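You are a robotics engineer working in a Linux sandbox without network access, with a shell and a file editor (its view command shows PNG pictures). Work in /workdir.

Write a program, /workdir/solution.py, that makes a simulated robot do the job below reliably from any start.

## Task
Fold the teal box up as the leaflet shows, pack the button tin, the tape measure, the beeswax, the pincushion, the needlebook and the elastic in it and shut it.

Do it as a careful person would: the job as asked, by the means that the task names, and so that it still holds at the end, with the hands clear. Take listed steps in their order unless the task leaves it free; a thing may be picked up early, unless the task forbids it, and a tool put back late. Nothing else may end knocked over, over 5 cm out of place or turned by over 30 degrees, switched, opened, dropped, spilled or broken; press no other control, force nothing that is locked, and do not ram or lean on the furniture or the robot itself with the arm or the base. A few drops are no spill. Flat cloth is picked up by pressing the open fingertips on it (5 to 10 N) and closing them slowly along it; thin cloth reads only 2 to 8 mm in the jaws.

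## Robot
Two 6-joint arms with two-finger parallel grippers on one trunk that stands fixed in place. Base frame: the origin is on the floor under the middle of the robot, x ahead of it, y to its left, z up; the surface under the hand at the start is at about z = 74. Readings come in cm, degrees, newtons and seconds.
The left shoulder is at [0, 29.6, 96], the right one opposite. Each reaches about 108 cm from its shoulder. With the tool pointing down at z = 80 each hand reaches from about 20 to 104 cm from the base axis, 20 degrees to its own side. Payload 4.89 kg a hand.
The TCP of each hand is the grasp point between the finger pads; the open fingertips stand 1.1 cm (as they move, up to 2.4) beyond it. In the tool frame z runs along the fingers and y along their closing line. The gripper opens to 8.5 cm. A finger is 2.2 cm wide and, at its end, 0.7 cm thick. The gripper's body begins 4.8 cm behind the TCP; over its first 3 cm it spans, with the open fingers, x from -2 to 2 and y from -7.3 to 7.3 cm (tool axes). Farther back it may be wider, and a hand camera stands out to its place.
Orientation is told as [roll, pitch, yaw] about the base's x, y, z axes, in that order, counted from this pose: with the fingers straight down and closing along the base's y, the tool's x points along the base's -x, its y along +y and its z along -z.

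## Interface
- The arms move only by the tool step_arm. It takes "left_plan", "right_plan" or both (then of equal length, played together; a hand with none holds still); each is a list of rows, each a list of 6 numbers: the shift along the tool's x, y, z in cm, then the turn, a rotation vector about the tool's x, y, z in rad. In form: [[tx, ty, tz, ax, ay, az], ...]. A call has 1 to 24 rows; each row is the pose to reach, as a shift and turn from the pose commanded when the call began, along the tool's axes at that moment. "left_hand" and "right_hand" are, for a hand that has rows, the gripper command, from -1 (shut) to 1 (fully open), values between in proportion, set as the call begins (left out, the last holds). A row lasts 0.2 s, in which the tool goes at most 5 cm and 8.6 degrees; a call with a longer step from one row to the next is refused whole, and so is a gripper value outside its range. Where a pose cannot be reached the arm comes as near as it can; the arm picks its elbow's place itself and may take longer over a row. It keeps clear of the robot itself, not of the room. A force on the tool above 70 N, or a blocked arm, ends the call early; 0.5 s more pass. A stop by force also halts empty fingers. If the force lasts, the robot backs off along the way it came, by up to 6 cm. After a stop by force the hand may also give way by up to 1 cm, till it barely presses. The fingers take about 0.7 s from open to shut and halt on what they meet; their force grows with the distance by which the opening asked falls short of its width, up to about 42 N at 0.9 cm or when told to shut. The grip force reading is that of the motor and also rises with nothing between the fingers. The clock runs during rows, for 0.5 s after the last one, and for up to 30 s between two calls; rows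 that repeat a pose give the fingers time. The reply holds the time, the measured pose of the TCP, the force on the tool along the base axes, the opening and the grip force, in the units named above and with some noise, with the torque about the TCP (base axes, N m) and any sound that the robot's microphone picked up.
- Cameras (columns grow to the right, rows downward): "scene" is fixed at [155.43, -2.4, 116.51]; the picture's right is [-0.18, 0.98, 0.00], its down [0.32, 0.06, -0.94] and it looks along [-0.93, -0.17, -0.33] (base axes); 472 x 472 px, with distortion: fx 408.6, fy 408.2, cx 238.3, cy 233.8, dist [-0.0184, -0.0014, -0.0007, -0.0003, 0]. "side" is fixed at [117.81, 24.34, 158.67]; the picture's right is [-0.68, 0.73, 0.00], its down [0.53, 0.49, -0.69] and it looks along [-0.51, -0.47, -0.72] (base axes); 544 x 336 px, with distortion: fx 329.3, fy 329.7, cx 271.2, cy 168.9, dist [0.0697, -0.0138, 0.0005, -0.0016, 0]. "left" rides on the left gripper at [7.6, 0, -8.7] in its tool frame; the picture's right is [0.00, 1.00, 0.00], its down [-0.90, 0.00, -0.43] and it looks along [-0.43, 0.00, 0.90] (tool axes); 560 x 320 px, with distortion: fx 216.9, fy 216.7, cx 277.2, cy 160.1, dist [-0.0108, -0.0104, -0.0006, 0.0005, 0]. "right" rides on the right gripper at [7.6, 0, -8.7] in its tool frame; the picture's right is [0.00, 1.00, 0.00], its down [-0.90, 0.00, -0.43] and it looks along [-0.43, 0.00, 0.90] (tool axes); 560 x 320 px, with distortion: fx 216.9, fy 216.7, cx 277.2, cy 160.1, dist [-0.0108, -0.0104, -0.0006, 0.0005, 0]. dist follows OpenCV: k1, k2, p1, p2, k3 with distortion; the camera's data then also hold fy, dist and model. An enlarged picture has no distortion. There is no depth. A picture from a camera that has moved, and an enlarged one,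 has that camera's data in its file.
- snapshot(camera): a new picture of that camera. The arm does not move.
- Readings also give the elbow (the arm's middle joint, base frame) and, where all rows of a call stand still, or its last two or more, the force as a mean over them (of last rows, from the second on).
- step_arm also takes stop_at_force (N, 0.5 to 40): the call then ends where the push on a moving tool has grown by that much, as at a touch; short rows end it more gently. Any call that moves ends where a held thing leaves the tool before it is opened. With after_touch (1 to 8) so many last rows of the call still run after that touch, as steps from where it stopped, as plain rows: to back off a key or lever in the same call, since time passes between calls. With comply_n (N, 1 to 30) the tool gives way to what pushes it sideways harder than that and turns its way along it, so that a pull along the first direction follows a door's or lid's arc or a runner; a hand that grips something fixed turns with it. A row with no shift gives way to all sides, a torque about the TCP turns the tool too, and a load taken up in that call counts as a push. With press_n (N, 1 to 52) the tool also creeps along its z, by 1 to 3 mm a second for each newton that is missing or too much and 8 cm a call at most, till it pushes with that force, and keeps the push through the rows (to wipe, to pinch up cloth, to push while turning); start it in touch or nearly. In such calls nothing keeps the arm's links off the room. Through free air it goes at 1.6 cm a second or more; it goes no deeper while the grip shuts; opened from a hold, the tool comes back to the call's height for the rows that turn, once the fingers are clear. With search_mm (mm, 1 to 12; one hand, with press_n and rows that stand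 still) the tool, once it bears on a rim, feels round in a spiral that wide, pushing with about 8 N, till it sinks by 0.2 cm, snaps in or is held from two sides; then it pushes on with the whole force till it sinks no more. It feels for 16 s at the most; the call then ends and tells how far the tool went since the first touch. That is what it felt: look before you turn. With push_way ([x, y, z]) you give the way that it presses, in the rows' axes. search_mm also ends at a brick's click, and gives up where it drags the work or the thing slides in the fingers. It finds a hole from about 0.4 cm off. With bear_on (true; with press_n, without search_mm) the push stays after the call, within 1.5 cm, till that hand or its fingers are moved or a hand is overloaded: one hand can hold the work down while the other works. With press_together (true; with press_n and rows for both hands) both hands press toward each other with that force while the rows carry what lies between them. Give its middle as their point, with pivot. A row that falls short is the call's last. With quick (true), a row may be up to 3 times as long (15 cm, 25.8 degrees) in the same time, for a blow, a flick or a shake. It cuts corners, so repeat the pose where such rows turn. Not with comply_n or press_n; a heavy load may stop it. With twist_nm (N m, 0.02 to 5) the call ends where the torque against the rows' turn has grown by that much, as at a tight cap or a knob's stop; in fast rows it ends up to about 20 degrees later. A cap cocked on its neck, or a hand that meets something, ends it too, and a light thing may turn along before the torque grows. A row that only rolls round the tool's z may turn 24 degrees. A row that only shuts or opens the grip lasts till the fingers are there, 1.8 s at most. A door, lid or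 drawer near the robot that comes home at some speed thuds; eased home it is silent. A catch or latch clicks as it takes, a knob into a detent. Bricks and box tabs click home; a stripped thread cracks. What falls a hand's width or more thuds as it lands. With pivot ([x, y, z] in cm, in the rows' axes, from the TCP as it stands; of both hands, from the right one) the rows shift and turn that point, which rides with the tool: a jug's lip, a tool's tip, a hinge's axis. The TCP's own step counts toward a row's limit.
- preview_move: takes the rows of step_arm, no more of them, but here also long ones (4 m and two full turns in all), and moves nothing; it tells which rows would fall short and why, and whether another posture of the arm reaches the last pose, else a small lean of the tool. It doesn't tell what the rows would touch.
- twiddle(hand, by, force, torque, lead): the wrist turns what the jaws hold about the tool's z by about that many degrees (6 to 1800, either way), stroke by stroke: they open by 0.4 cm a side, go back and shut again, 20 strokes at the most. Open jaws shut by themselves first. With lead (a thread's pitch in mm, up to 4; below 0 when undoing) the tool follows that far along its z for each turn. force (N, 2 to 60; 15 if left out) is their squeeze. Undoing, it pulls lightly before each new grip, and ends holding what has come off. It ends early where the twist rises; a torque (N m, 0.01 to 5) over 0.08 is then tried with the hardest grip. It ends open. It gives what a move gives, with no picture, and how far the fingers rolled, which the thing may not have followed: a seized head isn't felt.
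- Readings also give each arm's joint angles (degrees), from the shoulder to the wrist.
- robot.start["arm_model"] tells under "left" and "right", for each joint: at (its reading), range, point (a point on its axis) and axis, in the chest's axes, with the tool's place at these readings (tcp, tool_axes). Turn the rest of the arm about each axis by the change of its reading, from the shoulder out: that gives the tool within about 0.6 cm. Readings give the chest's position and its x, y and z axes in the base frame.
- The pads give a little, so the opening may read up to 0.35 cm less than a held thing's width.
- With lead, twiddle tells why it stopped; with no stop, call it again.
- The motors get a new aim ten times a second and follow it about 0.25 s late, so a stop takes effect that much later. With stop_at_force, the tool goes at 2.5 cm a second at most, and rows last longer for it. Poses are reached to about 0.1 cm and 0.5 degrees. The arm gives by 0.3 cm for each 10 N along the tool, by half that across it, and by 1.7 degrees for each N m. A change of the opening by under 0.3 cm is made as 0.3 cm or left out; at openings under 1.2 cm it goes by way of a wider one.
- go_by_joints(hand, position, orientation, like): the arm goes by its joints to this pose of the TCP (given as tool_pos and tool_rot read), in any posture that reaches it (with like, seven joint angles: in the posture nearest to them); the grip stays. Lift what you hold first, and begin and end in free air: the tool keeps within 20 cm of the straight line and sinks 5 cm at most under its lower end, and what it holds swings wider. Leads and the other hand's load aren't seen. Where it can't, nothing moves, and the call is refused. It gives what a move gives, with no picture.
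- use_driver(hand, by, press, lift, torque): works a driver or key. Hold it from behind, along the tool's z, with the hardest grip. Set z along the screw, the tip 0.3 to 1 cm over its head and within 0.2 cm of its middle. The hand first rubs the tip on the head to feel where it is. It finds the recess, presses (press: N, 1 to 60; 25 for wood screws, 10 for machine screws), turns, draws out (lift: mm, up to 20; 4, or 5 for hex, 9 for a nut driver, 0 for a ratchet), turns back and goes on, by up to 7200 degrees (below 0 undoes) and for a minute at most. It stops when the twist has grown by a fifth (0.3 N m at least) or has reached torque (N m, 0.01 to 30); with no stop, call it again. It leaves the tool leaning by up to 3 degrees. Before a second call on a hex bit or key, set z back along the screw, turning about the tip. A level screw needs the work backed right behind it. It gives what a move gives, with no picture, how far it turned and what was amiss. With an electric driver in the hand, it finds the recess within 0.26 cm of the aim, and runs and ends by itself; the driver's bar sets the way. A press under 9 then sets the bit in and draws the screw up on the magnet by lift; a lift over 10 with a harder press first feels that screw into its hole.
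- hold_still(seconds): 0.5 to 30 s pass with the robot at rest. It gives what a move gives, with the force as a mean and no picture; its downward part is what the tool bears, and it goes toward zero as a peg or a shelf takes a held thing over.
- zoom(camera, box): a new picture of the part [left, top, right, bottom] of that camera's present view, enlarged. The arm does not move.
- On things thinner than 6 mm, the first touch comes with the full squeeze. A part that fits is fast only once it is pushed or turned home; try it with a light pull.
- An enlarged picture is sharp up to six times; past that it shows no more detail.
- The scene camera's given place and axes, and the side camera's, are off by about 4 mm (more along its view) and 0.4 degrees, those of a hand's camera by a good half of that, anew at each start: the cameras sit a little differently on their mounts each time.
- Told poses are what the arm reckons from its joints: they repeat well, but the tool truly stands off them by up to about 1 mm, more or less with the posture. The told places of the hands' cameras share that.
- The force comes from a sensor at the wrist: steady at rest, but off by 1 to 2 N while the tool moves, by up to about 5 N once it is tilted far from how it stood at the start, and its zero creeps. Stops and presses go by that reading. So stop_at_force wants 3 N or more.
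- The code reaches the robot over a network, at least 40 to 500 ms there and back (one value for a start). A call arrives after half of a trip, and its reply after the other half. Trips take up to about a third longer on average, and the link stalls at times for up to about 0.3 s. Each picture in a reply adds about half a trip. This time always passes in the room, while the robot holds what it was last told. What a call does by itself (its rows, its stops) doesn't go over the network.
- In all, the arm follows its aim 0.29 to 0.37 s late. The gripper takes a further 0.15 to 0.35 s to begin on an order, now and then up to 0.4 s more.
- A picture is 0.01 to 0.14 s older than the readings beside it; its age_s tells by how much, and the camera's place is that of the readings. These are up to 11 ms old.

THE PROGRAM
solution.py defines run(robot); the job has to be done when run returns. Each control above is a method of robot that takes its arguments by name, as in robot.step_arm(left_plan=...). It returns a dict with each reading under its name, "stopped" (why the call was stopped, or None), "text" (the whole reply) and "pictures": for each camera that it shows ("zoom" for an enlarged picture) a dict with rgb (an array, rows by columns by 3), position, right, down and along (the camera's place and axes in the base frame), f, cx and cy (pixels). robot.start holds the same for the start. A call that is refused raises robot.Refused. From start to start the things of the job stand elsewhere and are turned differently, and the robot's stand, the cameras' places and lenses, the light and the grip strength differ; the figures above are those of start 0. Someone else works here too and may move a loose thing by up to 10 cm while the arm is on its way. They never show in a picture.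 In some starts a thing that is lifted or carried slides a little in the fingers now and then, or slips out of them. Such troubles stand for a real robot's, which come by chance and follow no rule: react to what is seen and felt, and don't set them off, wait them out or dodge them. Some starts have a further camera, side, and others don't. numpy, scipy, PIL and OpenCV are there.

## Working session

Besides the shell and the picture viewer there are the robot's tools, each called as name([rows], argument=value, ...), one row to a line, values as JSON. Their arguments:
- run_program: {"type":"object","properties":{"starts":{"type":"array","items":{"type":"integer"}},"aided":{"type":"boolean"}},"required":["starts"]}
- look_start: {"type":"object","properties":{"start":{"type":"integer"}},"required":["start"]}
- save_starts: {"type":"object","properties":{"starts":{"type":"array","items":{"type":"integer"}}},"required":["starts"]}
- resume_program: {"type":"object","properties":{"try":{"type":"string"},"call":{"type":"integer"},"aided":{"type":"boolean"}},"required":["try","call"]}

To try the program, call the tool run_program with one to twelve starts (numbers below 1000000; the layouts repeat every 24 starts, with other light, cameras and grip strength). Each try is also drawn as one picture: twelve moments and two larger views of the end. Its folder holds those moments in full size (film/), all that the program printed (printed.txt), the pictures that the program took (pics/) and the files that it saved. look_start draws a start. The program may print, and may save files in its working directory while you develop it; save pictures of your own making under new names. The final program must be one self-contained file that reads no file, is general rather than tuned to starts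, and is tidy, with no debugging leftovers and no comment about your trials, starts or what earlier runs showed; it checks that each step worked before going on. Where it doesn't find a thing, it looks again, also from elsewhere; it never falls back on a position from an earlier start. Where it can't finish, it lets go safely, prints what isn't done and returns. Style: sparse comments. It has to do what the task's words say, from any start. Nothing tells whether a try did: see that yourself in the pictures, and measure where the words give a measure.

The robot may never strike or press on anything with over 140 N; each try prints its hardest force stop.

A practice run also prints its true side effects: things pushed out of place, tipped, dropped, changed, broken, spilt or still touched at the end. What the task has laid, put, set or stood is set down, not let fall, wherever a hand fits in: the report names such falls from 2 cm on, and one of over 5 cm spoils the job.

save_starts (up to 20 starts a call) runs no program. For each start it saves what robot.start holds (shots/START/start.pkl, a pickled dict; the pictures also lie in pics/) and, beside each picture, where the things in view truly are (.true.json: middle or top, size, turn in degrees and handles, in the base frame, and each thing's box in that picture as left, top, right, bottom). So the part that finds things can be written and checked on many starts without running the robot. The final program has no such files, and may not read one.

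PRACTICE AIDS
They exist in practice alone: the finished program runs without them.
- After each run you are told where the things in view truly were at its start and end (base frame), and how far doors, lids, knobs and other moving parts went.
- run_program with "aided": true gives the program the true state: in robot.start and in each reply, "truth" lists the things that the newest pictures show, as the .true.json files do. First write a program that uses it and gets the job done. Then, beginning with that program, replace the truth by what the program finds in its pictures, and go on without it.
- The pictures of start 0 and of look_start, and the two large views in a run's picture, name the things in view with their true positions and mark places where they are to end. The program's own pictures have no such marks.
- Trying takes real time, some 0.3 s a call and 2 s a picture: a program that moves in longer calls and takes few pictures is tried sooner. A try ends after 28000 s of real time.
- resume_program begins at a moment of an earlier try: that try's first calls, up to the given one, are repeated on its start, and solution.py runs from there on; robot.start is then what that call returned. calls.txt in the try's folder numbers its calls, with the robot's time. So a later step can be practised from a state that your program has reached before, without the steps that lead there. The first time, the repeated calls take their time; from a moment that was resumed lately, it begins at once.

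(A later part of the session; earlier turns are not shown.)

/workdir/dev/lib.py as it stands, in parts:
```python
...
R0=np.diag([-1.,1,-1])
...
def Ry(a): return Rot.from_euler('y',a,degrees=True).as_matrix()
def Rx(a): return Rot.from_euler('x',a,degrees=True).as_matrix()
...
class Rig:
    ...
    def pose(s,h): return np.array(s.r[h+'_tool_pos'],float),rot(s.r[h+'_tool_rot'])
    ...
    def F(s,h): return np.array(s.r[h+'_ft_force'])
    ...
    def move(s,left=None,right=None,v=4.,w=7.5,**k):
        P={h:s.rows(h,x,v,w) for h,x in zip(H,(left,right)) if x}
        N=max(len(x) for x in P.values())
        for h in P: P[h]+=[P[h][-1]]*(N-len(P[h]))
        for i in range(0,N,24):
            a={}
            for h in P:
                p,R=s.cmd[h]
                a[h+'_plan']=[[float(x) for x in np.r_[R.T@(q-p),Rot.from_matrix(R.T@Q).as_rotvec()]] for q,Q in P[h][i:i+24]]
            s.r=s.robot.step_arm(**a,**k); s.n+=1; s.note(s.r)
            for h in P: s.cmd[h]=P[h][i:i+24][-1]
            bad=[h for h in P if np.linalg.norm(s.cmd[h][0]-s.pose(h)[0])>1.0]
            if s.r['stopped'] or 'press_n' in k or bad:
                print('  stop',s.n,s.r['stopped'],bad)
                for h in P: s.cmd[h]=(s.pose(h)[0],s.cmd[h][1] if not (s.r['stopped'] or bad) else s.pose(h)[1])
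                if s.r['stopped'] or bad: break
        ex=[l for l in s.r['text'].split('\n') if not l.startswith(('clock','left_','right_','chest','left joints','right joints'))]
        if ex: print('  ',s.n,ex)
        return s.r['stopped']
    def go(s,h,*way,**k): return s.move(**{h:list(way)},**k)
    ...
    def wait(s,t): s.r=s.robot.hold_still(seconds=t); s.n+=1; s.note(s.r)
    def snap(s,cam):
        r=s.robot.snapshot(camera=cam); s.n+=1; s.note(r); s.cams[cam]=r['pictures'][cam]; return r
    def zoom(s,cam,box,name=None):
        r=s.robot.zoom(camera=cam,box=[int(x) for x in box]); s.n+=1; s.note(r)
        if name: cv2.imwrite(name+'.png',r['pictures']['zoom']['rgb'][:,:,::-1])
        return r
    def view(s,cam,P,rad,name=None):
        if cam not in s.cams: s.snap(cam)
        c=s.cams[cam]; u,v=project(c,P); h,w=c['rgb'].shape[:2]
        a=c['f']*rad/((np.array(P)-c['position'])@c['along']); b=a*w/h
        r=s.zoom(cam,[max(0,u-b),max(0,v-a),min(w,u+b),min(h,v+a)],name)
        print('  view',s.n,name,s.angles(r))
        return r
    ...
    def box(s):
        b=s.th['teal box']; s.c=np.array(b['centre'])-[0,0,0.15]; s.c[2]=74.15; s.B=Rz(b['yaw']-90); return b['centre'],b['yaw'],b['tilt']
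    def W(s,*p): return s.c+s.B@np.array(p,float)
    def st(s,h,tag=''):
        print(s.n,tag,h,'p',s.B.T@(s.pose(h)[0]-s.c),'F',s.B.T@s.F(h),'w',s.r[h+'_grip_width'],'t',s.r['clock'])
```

View /workdir/dev/a.png

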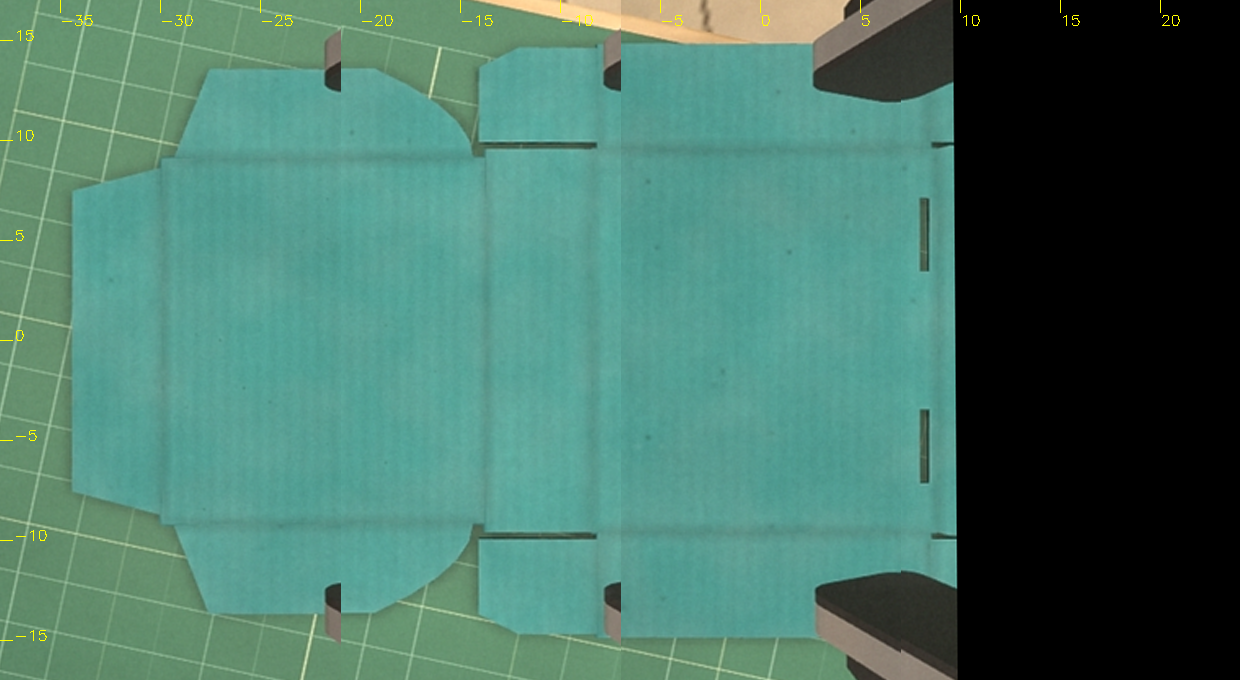

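View /workdir/runs/007_start5/film.png

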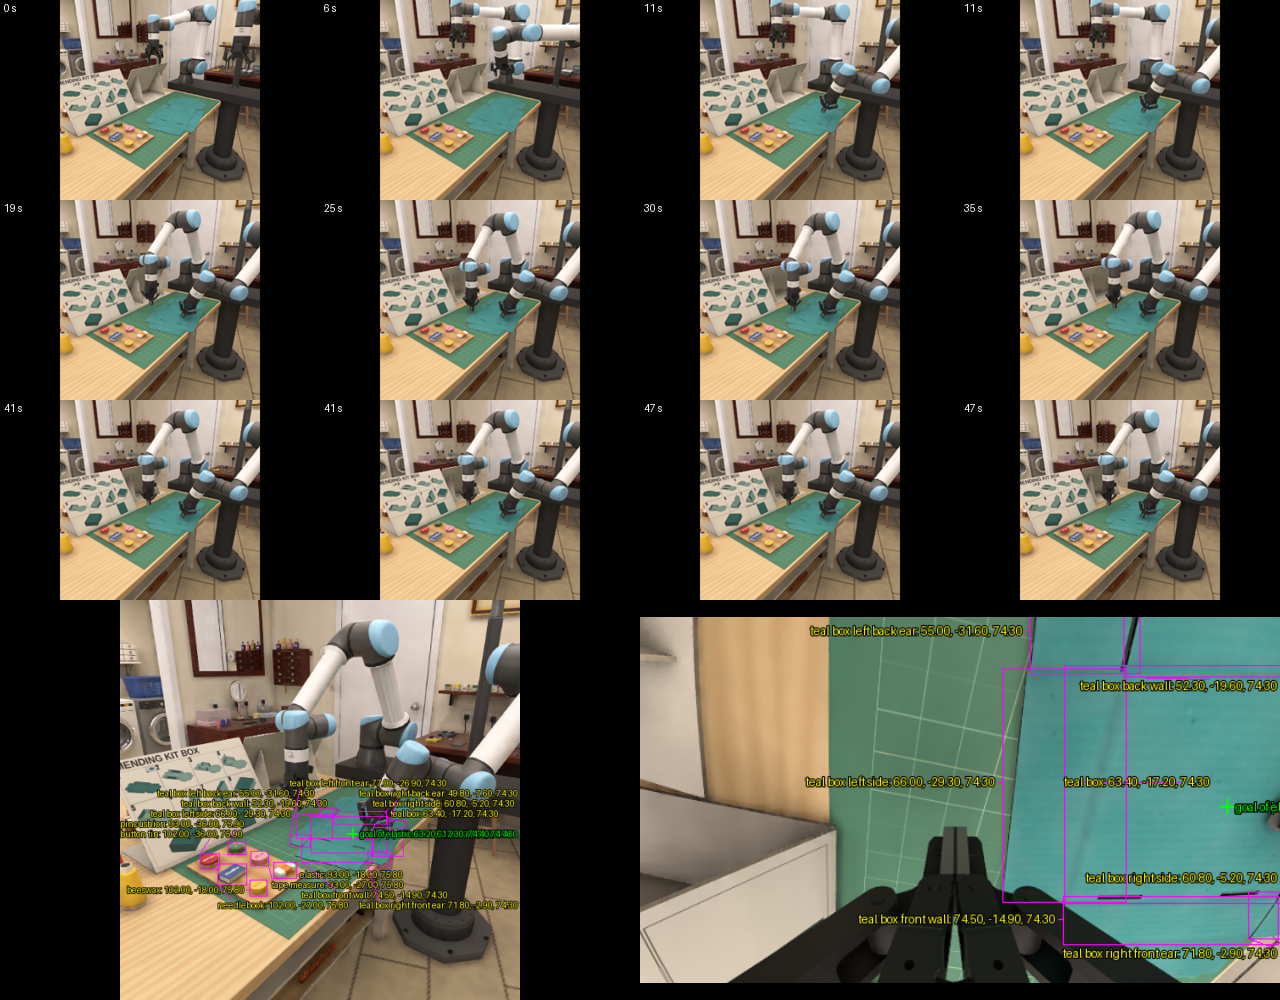

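```bash
cd /workdir; python3 - <<'E'
s=open('dev/lib.py').read()
s=s.replace("print('  stop',s.n,s.r['stopped'],bad)","if 'as was asked' not in (s.r['stopped'] or '') and (s.r['stopped'] or bad) and 'press_n' not in k: print('  STOP',s.n,(s.r['stopped'] or '')[:110],bad)")
s=s.replace("'left joints','right joints'))]","'left joints','right joints','stopped in','hardest press','stops so far'))]")
s=s.replace("if ex: print('  ',s.n,ex)","if ex: print('  ',s.n,str(ex)[:200])")
open('dev/lib.py','w').write(s)
E
cat > dev/e2.py <<'E'
def run(robot):
    g=Rig(robot); print(g.box()); W=g.W; B=g.B
    g.go('right',([55,-45,114],R0))
    g.go('left',(W(18,0,14),B@R0)); g.zoom('left',[100,0,460,200])
    g.go('left',(W(-5,18,8),B@R0),left_hand=-1)
    for ax,a in [('x',0),('x',-10),('x',-25),('x',-45),('x',10),('y',-10),('y',-25),('y',-45)]:
        R=B@(Rx(a) if ax=='x' else Ry(a))@R0
        g.go('left',(W(-5,17.5,3.3),R))
        g.go('left',(W(-5,17.5,1.0),R),v=0.2,stop_at_force=4); g.wait(0.5); g.st('left',(ax,a))
        g.go('left',(g.cmd['left'][0]-[0,0,0.2],R),(None,None),(None,None)); g.st('left',(ax,a))
        g.go('left',(W(-5,17.5,3.5),R))
    RR=B@R0
    g.move(left=[(W(0,18,4),B@R0)],right=[([55,-27,112],R0),(W(0,-2,12),RR),(W(0,-2,4),RR)],right_hand=-1)
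    g.go('right',(W(0,-2,1.5),RR),v=0.5,stop_at_force=4)
    g.go('right',(None,None),(None,None),(None,None),press_n=15,bear_on=True); g.st('right','press')
    RL=B@R0
    g.go('left',(W(0,16.5,3.2),RL))
    g.go('left',(W(0,16.5,1),RL),v=0.2,stop_at_force=3); g.st('left','touch')
    z=(g.pose('left')[0]-g.c)[2]
    g.go('left',(W(0,15,z),RL),v=0.15,stop_at_force=6); g.st('left','edge')
    g.wait(0.5); g.st('left','edge')
    y=(B.T@(g.pose('left')[0]-g.c))[1]
    g.view('scene',W(0,10,4),12,'v0')
    L=5.35
    for a in [5,10,15,20,30,40,50]:
        g.go('left',(W(0,y-L*(1-np.cos(np.radians(a)))-0.1-a*0.004,z+L*np.sin(np.radians(a))),RL),v=0.3); g.st('left',a)
        if a in (10,30,50): g.view('scene',W(0,10,4),12,'v%d'%a)
    g.go('left',(W(0,19,z+4),RL),v=1)
    g.view('scene',W(0,10,4),12,'vr')
    g.wait(5)
    g.view('side',W(0,10,4),12,'vs')
    print(g.box())
E
cat dev/lib.py dev/e2.py > solution.py
```

```text
(no output)
```

run_program(starts=[18], aided=true)

```text
start 18: the program ran to its end; ended at 114 s after 66 calls; force stops 0; side effects: kit box is still touched; picture: runs/008_start18/film.png
truly, at the start (base frame, cm): teal box middle [63.1, -26.1, 74.3], turned 89.0 degrees; button tin middle [102.0, -36.0, 75.9], turned -180.0 degrees; teal box inside top [63.0, -26.1, 74.4], turned 89.0 degrees; tape measure middle [93.0, -27.0, 75.8], turned -180.0 degrees; beeswax middle [102.0, -18.0, 75.8], turned -180.0 degrees; pincushion middle [93.0, -36.0, 75.9], turned -180.0 degrees; needlebook middle [102.0, -27.0, 75.8], turned -176.0 degrees; elastic middle [93.0, -18.0, 75.8], turned 177.0 degrees; helicopter leaflet middle [48.0, -53.9, 87.3], turned 0.0 degrees; teal box left back ear middle [51.6, -38.2,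 74.3], turned to 0.0 degrees (shut 90.0, open 0.0); teal box left side middle [62.9, -38.5, 74.3], turned to 0.0 degrees (shut 90.0, open 0.0); teal box right back ear middle [52.1, -13.6, 74.3], turned to 0.0 degrees (shut 90.0, open 0.0); teal box right side middle [63.4, -13.8, 74.3], turned to 0.0 degrees (shut 90.0, open 0.0); teal box left lid wing middle [40.4, -37.0, 74.3], turned to 0.0 degrees (shut 90.0, open 0.0); teal box back wall middle [51.8, -25.9, 74.3], turned to -0.0 degrees (shut 90.0, open 0.0); teal box right lid wing middle [40.9, -14.4, 74.3], turned to 0.0 degrees (shut 90.0, open 0.0)
truly, at the end (base frame, cm): teal box middle [63.2, -26.2, 74.3], turned 89.0 degrees; button tin middle [102.0, -36.0, 75.9], turned -180.0 degrees; teal box inside top [63.0, -26.2, 74.4], turned 89.0 degrees; tape measure middle [93.0, -27.0, 75.8], turned -180.0 degrees; beeswax middle [102.0, -18.0, 75.8], turned -180.0 degrees; pincushion middle [93.0, -36.0, 75.9], turned -180.0 degrees; needlebook middle [102.0, -27.0, 75.8], turned -176.0 degrees; elastic middle [93.0, -18.0, 75.8], turned 177.0 degrees; teal box right side middle [63.4, -13.9, 74.3], turned to 1.1 degrees (shut 90.0, open 0.0); teal box left side middle [62.9, -38.5, 74.3], turned to 0.0 degrees (shut 90.0, open 0.0); teal box back wall middle [51.8, -26.0, 74.3], turned to 0.0 degrees (shut 90.0, open 0.0); teal box front wall middle [74.5, -26.4, 74.3], turned to 0.0 degrees (shut 90.0, open 0.0); teal box right back ear middle [52.2, -13.7, 74.3], turned to 0.0 degrees (shut 90.0, open 0.0); teal box right front ear middle [74.7, -14.1, 74.3], turned to 0.0 degrees (shut 90.0, open 0.0); teal box wall top middle [77.5, -26.5, 74.3], turned to -0.0 degrees (shut 90.0, open 0.0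); teal box left back ear middle [51.7, -38.3, 74.3], turned to 0.0 degrees (shut 90.0, open 0.0)
truly, parts that move: teal box left back ear turns from 90 (shut) to 0 (open) degrees: 0 at the start, 0 to 0 on the way, 0 at the end; teal box left side turns from 90 (shut) to 0 (open) degrees: 0 at the start, 0 to 0 on the way, 0 at the end; teal box right back ear turns from 90 (shut) to 0 (open) degrees: 0 at the start, 0 to 0 on the way, 0 at the end; teal box right side turns from 90 (shut) to 0 (open) degrees: 0 at the start, 0 to 1.1 on the way, 1.1 at the end; teal box left lid wing turns from 90 (shut) to 0 (open) degrees: 0 at the start, 0 to 0 on the way, 0 at the end; teal box back wall turns from 90 (shut) to 0 (open) degrees: -0 at the start, -0 to -0 on the way, 0 at the end; teal box right lid wing turns from 90 (shut) to 0 (open) degrees: 0 at the start, 0 to 0 on the way, 0 at the end; teal box right front ear turns from 90 (shut) to 0 (open) degrees: -0 at the start, -0 to -0 on the way, 0 at the end
 at the shoulder); short by 2.3 cm and 0.0 degrees)']
7 ('x', 0) left p [-4.89 17.56  2.27] F [-0.67 -1.71  1.  ] w 0.0 t 13.0
8 ('x', 0) left p [-4.87 17.54  2.26] F [-0.9   0.08  4.1 ] w 0.0 t 14.6
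12 ('x', -10) left p [-5.03 17.52  2.29] F [0.99 0.32 1.1 ] w 0.0 t 21.1
13 ('x', -10) left p [-5.02 17.52  2.29] F [-0.41  0.49  4.8 ] w 0.0 t 22.8
17 ('x', -25) left p [-4.99 17.45  2.22] F [ 1.9  -0.07  0.7 ] w 0.0 t 29.4
18 ('x', -25) left p [-4.99 17.46  2.21] F [ 1.11 -0.48  4.8 ] w 0.0 t 31.1
22 ('x', -45) left p [-4.99 17.53  1.92] F [ 4.41 -0.62  0.9 ] w 0.0 t 38.3
23 ('x', -45) left p [-4.97 17.52  1.91] F [3.5  0.06 4.4 ] w 0.0 t 40.0
27 ('x', 10) left p [-5.01 17.47  2.3 ] F [-1.39 -0.72 -0.3 ] w 0.0 t 47.7
28 ('x', 10) left p [-5.01 17.46  2.29] F [-2.3  -0.24  4.3 ] w 0.0 t 49.4
32 ('y', -10) left p [-4.97 17.54  2.41] F [ 0.43 -1.49  0.9 ] w 0.0 t 55.8
33 ('y', -10) left p [-4.97 17.54  2.41] F [-0.69 -0.81  4.7 ] w 0.0 t 57.4
37 ('y', -25) left p [-5.  17.5  2.5] F [ 0.53 -1.99  1.7 ] w 0.0 t 63.7
38 ('y', -25) left p [-5.01 17.48  2.5 ] F [ 0.73 -1.89  5.  ] w 0.0 t 65.4
42 ('y', -45) left p [-5.03 17.45  2.34] F [ 1.46 -3.38  1.7 ] w 0.0 t 72.0
43 ('y', -45) left p [-5.02 17.46  2.33] F [ 0.85 -2.59  5.8 ] w 0.0 t 73.7
47 press right p [ 0.01 -1.96  2.62] F [-4.59 -0.68 17.1 ] w 0.0 t 82.3
49 touch left p [-0.07 16.63  2.28] F [-0.38 -0.91  0.9 ] w 0.0 t 85.9
50 edge left p [-0.03 15.5   2.26] F [ 0.19  0.4  -0.5 ] w 0.0 t 89.0
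51 edge left p [-0.01 15.51  2.29] F [0.3  0.11 0.3 ] w 0.0 t 90.4
  view 52 v0 RiSi=0 LeSi=0 BaWa=0 FrWa=0 RiBaEa=0 RiFrEa=0 WaTo=-0 LeBaEa=0
53 5 left p [ 0.07 15.35  2.74] F [ 0.51 -0.39 -0.7 ] w 0.0 t 92.4
54 10 left p [ 0.07 15.27  3.2 ] F [ 0.11 -0.3  -1.2 ] w 0.0 t 93.8
  view 55 v10 RiSi=1 LeSi=0 BaWa=0 FrWa=0 RiBaEa=0 RiFrEa=0 WaTo=-0 LeBaEa=0
56 15 left p [-0.   15.14  3.68] F [-0.39 -0.41 -0.4 ] w 0.0 t 95.9
57 20 left p [ 0.07 15.02  4.1 ] F [ 0.22 -1.1  -1.2 ] w 0.0 t 97.4
58 30 left p [ 0.04 14.57  4.95] F [ 0.5   0.21 -1.2 ] w 0.0 t 99.2
  view 59 v30 RiSi=1 LeSi=0 BaWa=0 FrWa=0 RiBaEa=0 RiFrEa=0 WaTo=-0 LeBaEa=0
60 40 left p [ 0.07 14.03  5.73] F [ 0.11 -0.8  -0.1 ] w 0.0 t 101.6
61 50 left p [ 0.08 13.31  6.4 ] F [ 0.39  0.31 -0.7 ] w 0.0 t 103.4
  view 62 v50 RiSi=1 LeSi=0 BaWa=0 FrWa=0 RiFrEa=0 RiBaEa=0 WaTo=-0 LeBaEa=0
  view 64 vr RiSi=1 LeSi=0 BaWa=0 FrWa=0 RiBaEa=0 RiFrEa=0 WaTo=-0 LeBaEa=0
  view 66 vs RiSi=1 LeSi=0 BaWa=0 FrWa=0 RiBaEa=0 RiFrEa=0 WaTo=-0 LeBaEa=0
([63.2, -26.2, 74.3], 89.0, 0)
```

```bash
cd /workdir; cat > dev/e3.py <<'E'
def run(robot):
    g=Rig(robot); g.snap('scene'); print(g.box()); W=g.W; B=g.B
    RL=B@R0
    x,y,z=B.T@(g.pose('left')[0]-g.c); z-=0.03
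    for d in [0.1,0.2,0.3,0.4]:
        g.go('left',(W(0,y-d,z),RL),(None,None),(None,None),v=0.1); g.st('left',d)
    g.st('right')
    L=5.35
    for a in [2,5,10,15,20,30,40,50]:
        g.go('left',(W(0,y-L*(1-np.cos(np.radians(a)))-0.4,z+L*np.sin(np.radians(a))),RL),(None,None),(None,None),v=0.15); g.st('left',a)
        if a in (10,30,50): g.view('scene',W(0,10,4),12,'v%d'%a)
    g.go('left',(W(0,19,z+4),RL),v=1)
    g.view('scene',W(0,10,4),12,'vr')
    g.wait(5)
    g.view('side',W(0,10,4),12,'vs')
    print(g.box())
E
cat dev/lib.py dev/e3.py > solution.py
```

```text
(no output)
```

resume_program(try="runs/008_start18", call=51, aided=true)

```text
start 18: the program ran to its end; ended at 129 s after 21 calls; force stops 0; side effects: kit box is still touched; picture: runs/009_start18/film.png
truly, at the start (base frame, cm): teal box middle [63.1, -26.1, 74.3], turned 89.0 degrees; button tin middle [102.0, -36.0, 75.9], turned -180.0 degrees; teal box inside top [63.0, -26.1, 74.4], turned 89.0 degrees; tape measure middle [93.0, -27.0, 75.8], turned -180.0 degrees; beeswax middle [102.0, -18.0, 75.8], turned -180.0 degrees; pincushion middle [93.0, -36.0, 75.9], turned -180.0 degrees; needlebook middle [102.0, -27.0, 75.8], turned -176.0 degrees; elastic middle [93.0, -18.0, 75.8], turned 177.0 degrees; helicopter leaflet middle [48.0, -53.9, 87.3], turned 0.0 degrees; teal box left back ear middle [51.6, -38.2, 74.3], turned to 0.0 degrees (shut 90.0, open 0.0); teal box left side middle [62.9, -38.5, 74.3], turned to 0.0 degrees (shut 90.0, open 0.0); teal box right back ear middle [52.1, -13.6, 74.3], turned to 0.0 degrees (shut 90.0, open 0.0); teal box right side middle [63.4, -13.8, 74.3], turned to 0.0 degrees (shut 90.0, open 0.0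); teal box left lid wing middle [40.4, -37.0, 74.3], turned to 0.0 degrees (shut 90.0, open 0.0); teal box back wall middle [51.8, -25.9, 74.3], turned to -0.0 degrees (shut 90.0, open 0.0); teal box right lid wing middle [40.9, -14.4, 74.3], turned to 0.0 degrees (shut 90.0, open 0.0)
truly, at the end (base frame, cm): teal box middle [63.2, -26.3, 74.3], turned 89.0 degrees; button tin middle [102.0, -36.0, 75.9], turned -180.0 degrees; teal box inside top [63.0, -26.3, 74.4], turned 89.0 degrees; tape measure middle [93.0, -27.0, 75.8], turned -180.0 degrees; beeswax middle [102.0, -18.0, 75.8], turned -180.0 degrees; pincushion middle [93.0, -36.0, 75.9], turned -180.0 degrees; needlebook middle [102.0, -27.0, 75.8], turned -176.0 degrees; elastic middle [93.0, -18.0, 75.8], turned 177.0 degrees; teal box right side middle [63.5, -14.0, 74.3], turned to 0.0 degrees (shut 90.0, open 0.0); teal box left side middle [63.0, -38.6, 74.3], turned to 0.0 degrees (shut 90.0, open 0.0); teal box back wall middle [51.9, -26.1, 74.3], turned to 0.0 degrees (shut 90.0, open 0.0); teal box front wall middle [74.5, -26.6, 74.3], turned to 0.0 degrees (shut 90.0, open 0.0); teal box right back ear middle [52.2, -13.8, 74.3], turned to 0.0 degrees (shut 90.0, open 0.0); teal box right front ear middle [74.7, -14.3, 74.3], turned to 0.0 degrees (shut 90.0, open 0.0); teal box wall top middle [77.5, -26.6, 74.3], turned to -0.0 degrees (shut 90.0, open 0.0); teal box left back ear middle [51.7, -38.4, 74.3], turned to 0.0 degrees (shut 90.0, open 0.0)
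truly, parts that move: teal box left back ear turns from 90 (shut) to 0 (open) degrees: 0 at the start, 0 to 0 on the way, 0 at the end; teal box left side turns from 90 (shut) to 0 (open) degrees: 0 at the start, 0 to 0 on the way, 0 at the end; teal box right back ear turns from 90 (shut) to 0 (open) degrees: 0 at the start, 0 to 0 on the way, 0 at the end; teal box right side turns from 90 (shut) to 0 (open) degrees: 0 at the start, 0 to 12.4 on the way, 0 at the end; teal box left lid wing turns from 90 (shut) to 0 (open) degrees: 0 at the start, 0 to 0 on the way, 0 at the end; teal box back wall turns from 90 (shut) to 0 (open) degrees: -0 at the start, -0 to -0 on the way, 0 at the end; teal box right lid wing turns from 90 (shut) to 0 (open) degrees: 0 at the start, 0 to 0 on the way, 0 at the end; teal box right front ear turns from 90 (shut) to 0 (open) degrees: -0 at the start, -0 to -0 on the way, 0 at the end
([63.1, -26.2, 74.3], 89.0, 0)
2 0.1 left p [ 0.02 15.6   2.25] F [0.06 2.2  1.5 ] w 0.0 t 92.8
3 0.2 left p [ 0.04 15.53  2.27] F [-0.61  6.29  2.7 ] w 0.0 t 94.4
4 0.3 left p [ 0.05 15.51  2.27] F [-0.51  6.39  2.7 ] w 0.0 t 96.1
5 0.4 left p [ 0.08 15.37  2.26] F [0.07 7.2  1.8 ] w 0.0 t 97.8
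5  right p [ 0.05 -1.93  2.6 ] F [-3.47 -1.96 13.9 ] w 0.0 t 97.8
6 2 left p [ 0.07 15.41  2.32] F [ 0.09  6.2  -1.  ] w 0.0 t 99.6
7 5 left p [ 0.07 15.35  2.58] F [ 0.88  6.92 -1.1 ] w 0.0 t 101.4
8 10 left p [ 0.08 15.29  3.07] F [ 1.07  7.22 -2.3 ] w 0.0 t 103.7
  view 9 v10 RiSi=9 LeSi=0 BaWa=0 FrWa=0 RiBaEa=0 RiFrEa=0 WaTo=-0 LeBaEa=0
10 15 left p [ 0.05 15.2   3.45] F [ 0.68  6.61 -3.8 ] w 0.0 t 106.5
11 20 left p [ 0.02 14.84  4.08] F [-0.21  0.8  -1.  ] w 0.0 t 108.8
12 30 left p [ 0.08 14.53  4.95] F [-0.1 -0.  -0.5] w 0.0 t 111.6
  view 13 v30 RiSi=0 LeSi=0 BaWa=0 FrWa=0 RiBaEa=0 RiFrEa=0 WaTo=-0 LeBaEa=0
14 40 left p [ 0.06 13.96  5.7 ] F [ 0.22 -0.9  -1.2 ] w 0.0 t 115.1
15 50 left p [ 0.01 13.33  6.33] F [ 0.32 -0.99 -0.9 ] w 0.0 t 118.0
  view 16 v50 RiSi=0 LeSi=0 BaWa=0 FrWa=0 RiBaEa=0 RiFrEa=0 WaTo=-0 LeBaEa=0
  view 18 vr RiSi=0 LeSi=0 BaWa=0 FrWa=0 RiBaEa=0 RiFrEa=0 WaTo=-0 LeBaEa=0
  view 21 vs RiSi=0 LeSi=0 BaWa=0 FrWa=0 RiBaEa=0 RiFrEa=0 WaTo=-0 LeBaEa=0
([63.2, -26.3, 74.3], 89.0, 0)
```

```bash
cd /workdir; cat > dev/e3.py <<'E'
def run(robot):
    g=Rig(robot); g.snap('scene'); print(g.box()); W=g.W; B=g.B
    RL=B@R0
    g.go('right',(None,None),(None,None),(None,None),press_n=30,bear_on=True); g.st('right','press')
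    x,y,z=B.T@(g.pose('left')[0]-g.c); z-=0.03
    for d in [0.4,0.7]:
        g.go('left',(W(0,y-d,z),RL),(None,None),(None,None),v=0.15); g.st('left',d)
    g.st('right')
    L=5.35
    for a in [10,20,30,40]:
        g.go('left',(W(0,y-L*(1-np.cos(np.radians(a)))-0.7,z+L*np.sin(np.radians(a))),RL),(None,None),(None,None),v=0.25); g.st('left',a)
        if a in (20,40): g.view('scene',W(0,10,4),12,'v%d'%a)
    g.go('left',(W(0,17.5,z+4),RL),v=1)
    g.view('scene',W(0,10,4),12,'vr')
    g.wait(5)
    g.view('side',W(0,10,4),12,'vs')
    # push by the face: fingertip 2.5 cm above the mat
    g.go('left',(W(0,17.5,z+0.5),RL),v=1)
    g.go('left',(W(0,15.5,z+0.5),RL),v=1)
    for yy,zz in [(13.5,1.5),(12,2),(10.2,3.5),(8.2,3.5),(7,2.5)]:
        g.go('left',(W(0,yy,z+zz),RL),(None,None),(None,None),v=0.3); g.st('left',yy)
        g.view('scene',W(0,10,4),12,'p%d'%yy)
        g.go('left',(W(0,yy+3,z+zz),RL),v=1)
        g.view('scene',W(0,10,4),12,'q%d'%yy)
    g.wait(20)
    g.view('scene',W(0,10,4),12,'ve')
    print(g.box())
E
cat dev/lib.py dev/e3.py > solution.py
```

```text
(no output)
```

resume_program(try="runs/008_start18", call=51, aided=true)

```text
start 18: the program ran to its end; ended at 178 s after 39 calls; force stops 0; side effects: kit box is still touched; picture: runs/010_start18/film.png
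truly, at the start (base frame, cm): teal box middle [63.1, -26.1, 74.3], turned 89.0 degrees; button tin middle [102.0, -36.0, 75.9], turned -180.0 degrees; teal box inside top [63.0, -26.1, 74.4], turned 89.0 degrees; tape measure middle [93.0, -27.0, 75.8], turned -180.0 degrees; beeswax middle [102.0, -18.0, 75.8], turned -180.0 degrees; pincushion middle [93.0, -36.0, 75.9], turned -180.0 degrees; needlebook middle [102.0, -27.0, 75.8], turned -176.0 degrees; elastic middle [93.0, -18.0, 75.8], turned 177.0 degrees; helicopter leaflet middle [48.0, -53.9, 87.3], turned 0.0 degrees; teal box left back ear middle [51.6, -38.2, 74.3], turned to 0.0 degrees (shut 90.0, open 0.0); teal box left side middle [62.9, -38.5, 74.3], turned to 0.0 degrees (shut 90.0, open 0.0); teal box right back ear middle [52.1, -13.6, 74.3], turned to 0.0 degrees (shut 90.0, open 0.0); teal box right side middle [63.4, -13.8, 74.3], turned to 0.0 degrees (shut 90.0, open 0.0); teal box left lid wing middle [40.4, -37.0, 74.3], turned to 0.0 degrees (shut 90.0, open 0.0); teal box back wall middle [51.8, -25.9, 74.3], turned to -0.0 degrees (shut 90.0, open 0.0); teal box right lid wing middle [40.9, -14.4, 74.3], turned to 0.0 degrees (shut 90.0, open 0.0)
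truly, at the end (base frame, cm): teal box middle [63.4, -27.5, 74.3], turned 87.0 degrees; button tin middle [102.0, -36.0, 75.9], turned -180.0 degrees; teal box inside top [63.2, -27.5, 74.4], turned 87.0 degrees; tape measure middle [93.0, -27.0, 75.8], turned -180.0 degrees; beeswax middle [102.0, -18.0, 75.8], turned -180.0 degrees; pincushion middle [93.0, -36.0, 75.9], turned -180.0 degrees; needlebook middle [102.0, -27.0, 75.8], turned -176.0 degrees; elastic middle [93.0, -18.0, 75.8], turned 177.0 degrees; teal box right side middle [64.0, -15.3, 75.1], turned to 17.9 degrees (shut 90.0, open 0.0); teal box right back ear middle [52.7, -14.8, 75.1], turned to 0.0 degrees (shut 90.0, open 0.0); teal box back wall middle [52.1, -26.9, 74.3], turned to 0.1 degrees (shut 90.0, open 0.0); teal box front wall middle [74.7, -28.0, 74.3], turned to 0.1 degrees (shut 90.0, open 0.0); teal box left side middle [62.8, -39.8, 74.3], turned to 0.0 degrees (shut 90.0, open 0.0); teal box right front ear middle [75.2, -15.9, 75.1], turned to 0.0 degrees (shut 90.0, open 0.0); teal box wall top middle [77.7, -28.2, 74.3], turned to -0.0 degrees (shut 90.0, open 0.0); teal box left back ear middle [51.5, -39.2, 74.3], turned to 0.1 degrees (shut 90.0, open 0.0)
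truly, parts that move: teal box left back ear turns from 90 (shut) to 0 (open) degrees: 0 at the start, 0 to 0.1 on the way, 0.1 at the end; teal box left side turns from 90 (shut) to 0 (open) degrees: 0 at the start, 0 to 0 on the way, 0 at the end; teal box right back ear turns from 90 (shut) to 0 (open) degrees: 0 at the start, 0 to 0 on the way, 0 at the end; teal box right side turns from 90 (shut) to 0 (open) degrees: 0 at the start, 0 to 41 on the way, 17.9 at the end; teal box left lid wing turns from 90 (shut) to 0 (open) degrees: 0 at the start, 0 to 0 on the way, 0 at the end; teal box back wall turns from 90 (shut) to 0 (open) degrees: -0 at the start, -0 to 0.1 on the way, 0.1 at the end; teal box right lid wing turns from 90 (shut) to 0 (open) degrees: 0 at the start, 0 to 0 on the way, 0 at the end; teal box front wall turns from 90 (shut) to 0 (open) degrees: 0 at the start, 0 to 0.1 on the way, 0.1 at the end
([63.1, -26.2, 74.3], 89.0, 0)
2 press right p [ 0.02 -1.88  2.59] F [-7.78 -0.94 28.5 ] w 0.0 t 92.6
3 0.4 left p [ 0.01 15.49  2.29] F [-0.73  7.69  0.7 ] w 0.0 t 94.6
4 0.7 left p [ 0.07 15.31  2.27] F [-0.88 10.09  1.1 ] w 0.0 t 96.5
4  right p [ 0.06 -1.92  2.61] F [-6.35 -3.01 28.  ] w 0.0 t 96.5
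5 10 left p [ 0.08 15.25  3.16] F [ 1.94  9.04 -1.3 ] w 0.0 t 98.8
6 20 left p [ 0.08 15.    3.99] F [ 0.51 11.11 -2.3 ] w 0.0 t 101.0
  view 7 v20 RiSi=19 LeSi=0 BaWa=0 FrWa=0 RiBaEa=0 RiFrEa=0 WaTo=-0 LeBaEa=0
8 30 left p [ 0.08 14.56  4.97] F [ 1.44  9.23 -0.6 ] w 0.0 t 103.8
9 40 left p [ 0.09 13.98  5.78] F [0.27 7.61 0.2 ] w 0.0 t 106.0
  view 10 v40 RiSi=41 LeSi=0 BaWa=0 FrWa=0 RiBaEa=0 RiFrEa=0 WaTo=-0 LeBaEa=0
  view 12 vr RiSi=17 LeSi=0 BaWa=0 FrWa=0 RiBaEa=0 RiFrEa=0 WaTo=-0 LeBaEa=0
  view 15 vs RiSi=17 LeSi=0 BaWa=0 FrWa=0 RiBaEa=0 RiFrEa=0 WaTo=-0 LeBaEa=0
18 13.5 left p [ 0.28 14.3   4.21] F [-0.65 25.59 12.2 ] w 0.0 t 123.3
  view 19 p13 RiSi=36 LeSi=0 BaWa=0 FrWa=0 RiBaEa=0 RiFrEa=0 WaTo=-0 LeBaEa=0
  view 21 q13 RiSi=18 LeSi=0 BaWa=0 FrWa=0 RiBaEa=0 RiFrEa=0 WaTo=-0 LeBaEa=0
22 12 left p [ 0.04 11.95  4.21] F [-0.71  0.39 -0.4 ] w 0.0 t 131.1
  view 23 p12 RiSi=18 RiBaEa=0 BaWa=0 FrWa=0 LeSi=0 RiFrEa=0 WaTo=-0 LeBaEa=0
  view 25 q12 RiSi=18 BaWa=0 FrWa=0 LeSi=0 RiBaEa=0 RiFrEa=0 WaTo=-0 LeBaEa=0
26 10.2 left p [ 0.05 10.15  5.72] F [ 0.31 -0.69  0.1 ] w 0.0 t 138.7
  view 27 p10 RiSi=18 BaWa=0 FrWa=0 LeSi=0 RiBaEa=0 RiFrEa=0 WaTo=-0 LeBaEa=0
  view 29 q10 RiSi=18 BaWa=0 FrWa=0 LeSi=0 RiBaEa=0 RiFrEa=0 WaTo=-0 LeBaEa=0
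30 8.2 left p [0.03 8.17 5.73] F [-0.1 -0.2 -0.9] w 0.0 t 146.6
  view 31 p8 RiSi=18 BaWa=0 FrWa=0 LeSi=0 RiBaEa=0 RiFrEa=0 WaTo=-0 LeBaEa=0
  view 33 q8 RiSi=18 BaWa=0 FrWa=0 RiBaEa=0 LeSi=0 RiFrEa=0 WaTo=-0 LeBaEa=0
34 7 left p [0.21 7.71 5.23] F [-4.1  28.33 11.2 ] w 0.0 t 153.7
  view 35 p7 RiSi=18 BaWa=0 FrWa=0 LeSi=0 RiBaEa=0 RiFrEa=0 WaTo=-0 LeBaEa=0
  view 37 q7 RiSi=18 RiBaEa=0 BaWa=0 FrWa=0 LeSi=0 RiFrEa=0 WaTo=-0 LeBaEa=0
  view 39 ve RiSi=18 RiBaEa=0 BaWa=0 FrWa=0 LeSi=0 RiFrEa=0 WaTo=-0 LeBaEa=0
([63.4, -27.5, 74.3], 87.0, 0)
```

```bash
cd /workdir; cat > dev/e4.py <<'E'
def run(robot):
    g=Rig(robot); g.snap('scene'); print(g.box()); g.c[2]=74.07; W=g.W; B=g.B
    R=B@Rx(-35)@R0
    def at(y,z,sg=-1): return (W(0,y,z)-R@[0,sg*0.6,2.35],R)
    def arc(a,r=4.2,sg=1):
        a=np.radians(a); return at(9.65+r*np.cos(a)+sg*.15*np.sin(a),.15+r*np.sin(a)-sg*.15*np.cos(a),-sg)
    def ang(tag):
        r=g.zoom('scene',[150,200,350,330]); g.view
        print('   ',tag,[ (t['now']) for t in r['truth'] if t['name']=='teal box right side'])
    def push(a0,a1,hold=0,sg=1):
        g.go('left',*[arc(a,sg=sg) for a in np.linspace(a0,a1,int(abs(a1-a0)/8)+2)],(None,None),(None,None),v=1); g.st('left',a1); ang('held')
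        if hold:
            for i in range(hold//20): g.wait(20); g.st('left','hold')
        g.go('left',*[arc(a,sg=sg) for a in np.linspace(a1,a1-38*sg,6)],v=1); ang('free')
    g.go('left',at(16.5,3),at(16.5,1.0),v=1)
    g.go('left',at(14,1.0),v=0.5); g.st('left')
    push(15,65); push(27,90); push(52,90); push(52,90,60); push(52,115); g.wait(30); ang('later'); push(77,135)
    g.view('scene',W(0,10,4),12,'v1')
    R=B@Rx(-10)@R0
    g.go('left',at(12,8),v=1.5); g.go('left',at(6.5,8,1),at(6.5,3.5,1),v=1)
    push(130,70,sg=-1); push(105,50,sg=-1)
    g.go('left',at(9,8,1),v=1); R=B@Rx(-35)@R0; g.go('left',at(16,8),arc(30),v=1.5)
    push(30,90);push(52,115)
    print(g.box())
E
cat dev/lib.py dev/e4.py > solution.py
```

```text
(no output)
```

resume_program(try="runs/010_start18", call=66, aided=true)

```text
start 18: the program ran to its end; ended at 293 s after 53 calls; force stops 0; side effects: kit box is still touched; kit box right side is still touched; picture: runs/011_start18/film.png
truly, at the start (base frame, cm): teal box middle [63.1, -26.1, 74.3], turned 89.0 degrees; button tin middle [102.0, -36.0, 75.9], turned -180.0 degrees; teal box inside top [63.0, -26.1, 74.4], turned 89.0 degrees; tape measure middle [93.0, -27.0, 75.8], turned -180.0 degrees; beeswax middle [102.0, -18.0, 75.8], turned -180.0 degrees; pincushion middle [93.0, -36.0, 75.9], turned -180.0 degrees; needlebook middle [102.0, -27.0, 75.8], turned -176.0 degrees; elastic middle [93.0, -18.0, 75.8], turned 177.0 degrees; helicopter leaflet middle [48.0, -53.9, 87.3], turned 0.0 degrees; teal box left back ear middle [51.6, -38.2, 74.3], turned to 0.0 degrees (shut 90.0, open 0.0); teal box left side middle [62.9, -38.5, 74.3], turned to 0.0 degrees (shut 90.0, open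 0.0); teal box right back ear middle [52.1, -13.6, 74.3], turned to 0.0 degrees (shut 90.0, open 0.0); teal box right side middle [63.4, -13.8, 74.3], turned to 0.0 degrees (shut 90.0, open 0.0); teal box left lid wing middle [40.4, -37.0, 74.3], turned to 0.0 degrees (shut 90.0, open 0.0); teal box back wall middle [51.8, -25.9, 74.3], turned to -0.0 degrees (shut 90.0, open 0.0); teal box right lid wing middle [40.9, -14.4, 74.3], turned to 0.0 degrees (shut 90.0, open 0.0)
truly, at the end (base frame, cm): teal box middle [63.4, -26.4, 74.3], turned 89.0 degrees; button tin middle [102.0, -36.0, 75.9], turned -180.0 degrees; teal box inside top [63.2, -26.4, 74.4], turned 89.0 degrees; tape measure middle [93.0, -27.0, 75.8], turned -180.0 degrees; beeswax middle [102.0, -18.0, 75.8], turned -180.0 degrees; pincushion middle [93.0, -36.0, 75.9], turned -180.0 degrees; needlebook middle [102.0, -27.0, 75.8], turned -176.0 degrees; elastic middle [93.0, -18.0, 75.8], turned 177.0 degrees; teal box right side middle [63.6, -16.2, 76.9], turned to 79.1 degrees (shut 90.0, open 0.0); teal box left side middle [63.1, -38.7, 74.3], turned to 0.0 degrees (shut 90.0, open 0.0); teal box back wall middle [52.1, -26.1, 74.3], turned to 0.0 degrees (shut 90.0, open 0.0); teal box right back ear middle [52.4, -16.0, 76.9], turned to 0.0 degrees (shut 90.0, open 0.0); teal box front wall middle [74.7, -26.7, 74.3], turned to 0.0 degrees (shut 90.0, open 0.0); teal box right front ear middle [74.9, -16.5, 76.9], turned to 0.0 degrees (shut 90.0, open 0.0); teal box wall top middle [77.7, -26.7, 74.3], turned to -0.0 degrees (shut 90.0, open 0.0); teal box left back ear middle [51.8, -38.4, 74.3], turned to 0.1 degrees (shut 90.0, open 0.0)
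truly, parts that move: teal box left back ear turns from 90 (shut) to 0 (open) degrees: 0 at the start, 0 to 0.1 on the way, 0.1 at the end; teal box left side turns from 90 (shut) to 0 (open) degrees: 0 at the start, 0 to 0 on the way, 0 at the end; teal box right back ear turns from 90 (shut) to 0 (open) degrees: 0 at the start, 0 to 0 on the way, 0 at the end; teal box right side turns from 90 (shut) to 0 (open) degrees: 0 at the start, 0 to 131.5 on the way, 79.1 at the end; teal box left lid wing turns from 90 (shut) to 0 (open) degrees: 0 at the start, 0 to 0 on the way, 0 at the end; teal box back wall turns from 90 (shut) to 0 (open) degrees: -0 at the start, -0 to -0 on the way, 0 at the end; teal box right lid wing turns from 90 (shut) to 0 (open) degrees: 0 at the start, 0 to 0 on the way, 0 at the end; teal box front wall turns from 90 (shut) to 0 (open) degrees: 0 at the start, 0 to 0 on the way, 0 at the end
([63.2, -26.3, 74.3], 89.0, 0)
3  left p [ 0.01 16.43  2.85] F [ 0.51 16.81  5.8 ] w 0.0 t 122.2
4 65 left p [ 0.07 13.6   5.8 ] F [1.94 9.04 7.5 ] w 0.0 t 125.2
    held [64.7]
    free [33.8]
8 90 left p [ 0.07 11.75  6.35] F [2.73 4.15 7.5 ] w 0.0 t 131.8
    held [85.7]
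    free [54.8]
12 90 left p [ 0.08 11.67  6.35] F [2.22 4.34 9.3 ] w 0.0 t 138.0
    held [86.7]
    free [55.2]
16 90 left p [ 0.12 11.72  6.35] F [4.93 3.89 7.5 ] w 0.0 t 144.1
    held [86.1]
18 hold left p [ 0.12 11.72  6.34] F [5.34 3.59 8.1 ] w 0.0 t 165.5
19 hold left p [ 0.12 11.72  6.34] F [5.13 3.89 7.1 ] w 0.0 t 186.4
20 hold left p [ 0.12 11.72  6.33] F [5.34 3.39 7.5 ] w 0.0 t 207.3
    free [56.2]
23 115 left p [0.08 9.97 5.71] F [4.14 3.27 2.2 ] w 0.0 t 213.4
    held [109.8]
    free [78.3]
    later [78.0]
29 135 left p [0.02 8.62 4.96] F [4.27 1.97 3.7 ] w 0.0 t 251.7
    held [131.5]
    free [95.1]
  view 33 v1 RiSi=95 LeSi=0 RiBaEa=0 BaWa=0 FrWa=0 RiFrEa=0 WaTo=-0 LeBaEa=0
36 70 left p [ 0.01 10.81  6.59] F [ 0.81 -0.59 -0.2 ] w 0.0 t 264.2
    held [64.6]
    free [64.6]
40 50 left p [-0.02 12.05  5.89] F [ 0.41 -0.59  0.8 ] w 0.0 t 270.6
    held [48.7]
    free [55.4]
46 90 left p [-0.   11.61  5.95] F [3.39 0.76 0.1 ] w 0.0 t 282.6
    held [90.5]
    free [70.8]
50 115 left p [0.08 9.9  5.64] F [3.97 1.87 1.3 ] w 0.0 t 289.2
    held [112.1]
    free [79.1]
([63.4, -26.4, 74.3], 89.0, 0)
```

```bash
cd /workdir; cat > dev/e4.py <<'E'
def run(robot):
    g=Rig(robot); g.snap('scene'); print(g.box()); g.c[2]=74.07; W=g.W; B=g.B
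    R=B@Rx(-35)@R0
    def at(y,z,sg=-1): return (W(0,y,z)-R@[0,sg*0.6,2.35],R)
    def arc(a,r=4.2,sg=1):
        a=np.radians(a); return at(9.65+r*np.cos(a)+sg*.15*np.sin(a),.15+r*np.sin(a)-sg*.15*np.cos(a),-sg)
    def ang():
        r=g.zoom('scene',[150,200,350,330])
        return [ (t['now']) for t in r['truth'] if t['name']=='teal box right side'][0]
    def push(a1,hold=0,mid=()):
        g.go('left',arc(40),v=1); a0=40; out=[]
        for a in list(mid)+[a1]:
            g.go('left',*[arc(x) for x in np.linspace(a0,a,int(abs(a-a0)/8)+2)],(None,None),(None,None),(None,None),v=1); a0=a
            out.append((B.T@g.F('left'),ang()))
        if hold:
            for i in range(hold//30): g.wait(30)
            out.append((B.T@g.F('left'),ang()))
        g.go('left',*[arc(a) for a in np.linspace(a1,45,12)],at(16.5,2),(None,None),(None,None),(None,None),v=1.5); F0=B.T@g.F('left'); f=ang()
        print(a1,hold,' '.join('%.1f:%.1fNcm'%(a,4.2*((F-F0)[1]*np.sin(np.radians(a))-(F-F0)[2]*np.cos(np.radians(a)))) for F,a in out),'free',f)
    g.go('left',at(16.5,3),at(16.5,1.4),v=1)
    g.go('left',at(14.5,1.4),v=0.5)
    push(70); push(90); push(90,90); push(115,mid=(70,90)); push(140); 
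    g.wait(30); print(ang())
    push(160); push(175,mid=(110,130,150)); g.wait(30); print(ang()); push(175,60);
    for i in range(4): g.wait(30)
    print(ang())
    print(g.box())
E
cat dev/lib.py dev/e4.py > solution.py
```

```text
(no output)
```

resume_program(try="runs/010_start18", call=66, aided=true)

```text
start 18: the program ran to its end; ended at 571 s after 69 calls; force stops 0; side effects: kit box is still touched; picture: runs/012_start18/film.png
truly, at the start (base frame, cm): teal box middle [63.1, -26.1, 74.3], turned 89.0 degrees; button tin middle [102.0, -36.0, 75.9], turned -180.0 degrees; teal box inside top [63.0, -26.1, 74.4], turned 89.0 degrees; tape measure middle [93.0, -27.0, 75.8], turned -180.0 degrees; beeswax middle [102.0, -18.0, 75.8], turned -180.0 degrees; pincushion middle [93.0, -36.0, 75.9], turned -180.0 degrees; needlebook middle [102.0, -27.0, 75.8], turned -176.0 degrees; elastic middle [93.0, -18.0, 75.8], turned 177.0 degrees; helicopter leaflet middle [48.0, -53.9, 87.3], turned 0.0 degrees; teal box left back ear middle [51.6, -38.2, 74.3], turned to 0.0 degrees (shut 90.0, open 0.0); teal box left side middle [62.9, -38.5, 74.3], turned to 0.0 degrees (shut 90.0, open 0.0); teal box right back ear middle [52.1, -13.6, 74.3], turned to 0.0 degrees (shut 90.0, open 0.0); teal box right side middle [63.4, -13.8, 74.3], turned to 0.0 degrees (shut 90.0, open 0.0); teal box left lid wing middle [40.4, -37.0, 74.3], turned to 0.0 degrees (shut 90.0, open 0.0); teal box back wall middle [51.8, -25.9, 74.3], turned to -0.0 degrees (shut 90.0, open 0.0); teal box right lid wing middle [40.9, -14.4, 74.3], turned to 0.0 degrees (shut 90.0, open 0.0)
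truly, at the end (base frame, cm): teal box middle [63.4, -26.4, 74.3], turned 89.0 degrees; button tin middle [102.0, -36.0, 75.9], turned -180.0 degrees; teal box inside top [63.3, -26.3, 74.4], turned 89.0 degrees; tape measure middle [93.0, -27.0, 75.8], turned -180.0 degrees; beeswax middle [102.0, -18.0, 75.8], turned -180.0 degrees; pincushion middle [93.0, -36.0, 75.9], turned -180.0 degrees; needlebook middle [102.0, -27.0, 75.8], turned -176.0 degrees; elastic middle [93.0, -18.0, 75.8], turned 177.0 degrees; teal box right side middle [63.7, -17.0, 76.9], turned to 96.1 degrees (shut 90.0, open 0.0); teal box left side middle [63.1, -38.7, 74.3], turned to 0.0 degrees (shut 90.0, open 0.0); teal box back wall middle [52.1, -26.1, 74.3], turned to 0.0 degrees (shut 90.0, open 0.0); teal box front wall middle [74.8, -26.6, 74.3], turned to -0.0 degrees (shut 90.0, open 0.0); teal box right back ear middle [53.3, -14.7, 77.1], turned to -45.1 degrees (shut 90.0, open 0.0); teal box right front ear middle [74.1, -15.2, 77.1], turned to -45.1 degrees (shut 90.0, open 0.0); teal box wall top middle [77.8, -26.7, 74.3], turned to -0.0 degrees (shut 90.0, open 0.0); teal box left back ear middle [51.9, -38.4, 74.3], turned to 0.0 degrees (shut 90.0, open 0.0)
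truly, parts that move: teal box left back ear turns from 90 (shut) to 0 (open) degrees: 0 at the start, 0 to 0 on the way, 0 at the end; teal box left side turns from 90 (shut) to 0 (open) degrees: 0 at the start, 0 to 0 on the way, 0 at the end; teal box right back ear turns from 90 (shut) to 0 (open) degrees: 0 at the start, -78.7 to 0 on the way, -45.1 at the end; teal box right side turns from 90 (shut) to 0 (open) degrees: 0 at the start, 0 to 161.1 on the way, 96.1 at the end; teal box left lid wing turns from 90 (shut) to 0 (open) degrees: 0 at the start, 0 to 0 on the way, 0 at the end; teal box back wall turns from 90 (shut) to 0 (open) degrees: -0 at the start, -0 to -0 on the way, 0 at the end; teal box right lid wing turns from 90 (shut) to 0 (open) degrees: 0 at the start, 0 to 0 on the way, 0 at the end; teal box front wall turns from 90 (shut) to 0 (open) degrees: 0 at the start, 0 to 0 on the way, -0 at the end
([63.2, -26.3, 74.3], 89.0, 0)
70 0 66.6:24.6Ncm free 34.0
90 0 87.6:20.8Ncm free 43.5
90 90 89.9:15.2Ncm 90.1:15.6Ncm free 52.2
115 0 73.7:4.1Ncm 89.6:11.0Ncm 112.3:13.1Ncm free 61.1
140 0 136.4:26.2Ncm free 74.2
74.2
160 0 150.8:84.8Ncm free 84.6
  STOP 51  ['left']
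  STOP 53  ['left']
175 0 108.9:12.2Ncm 128.3:13.0Ncm 146.5:33.7Ncm 161.1:108.9Ncm free 92.6
92.5
  STOP 58  ['left']
  STOP 63  ['left']
175 60 161.0:105.7Ncm 160.9:100.0Ncm free 96.1
96.1
([63.4, -26.4, 74.3], 89.0, 0)
```

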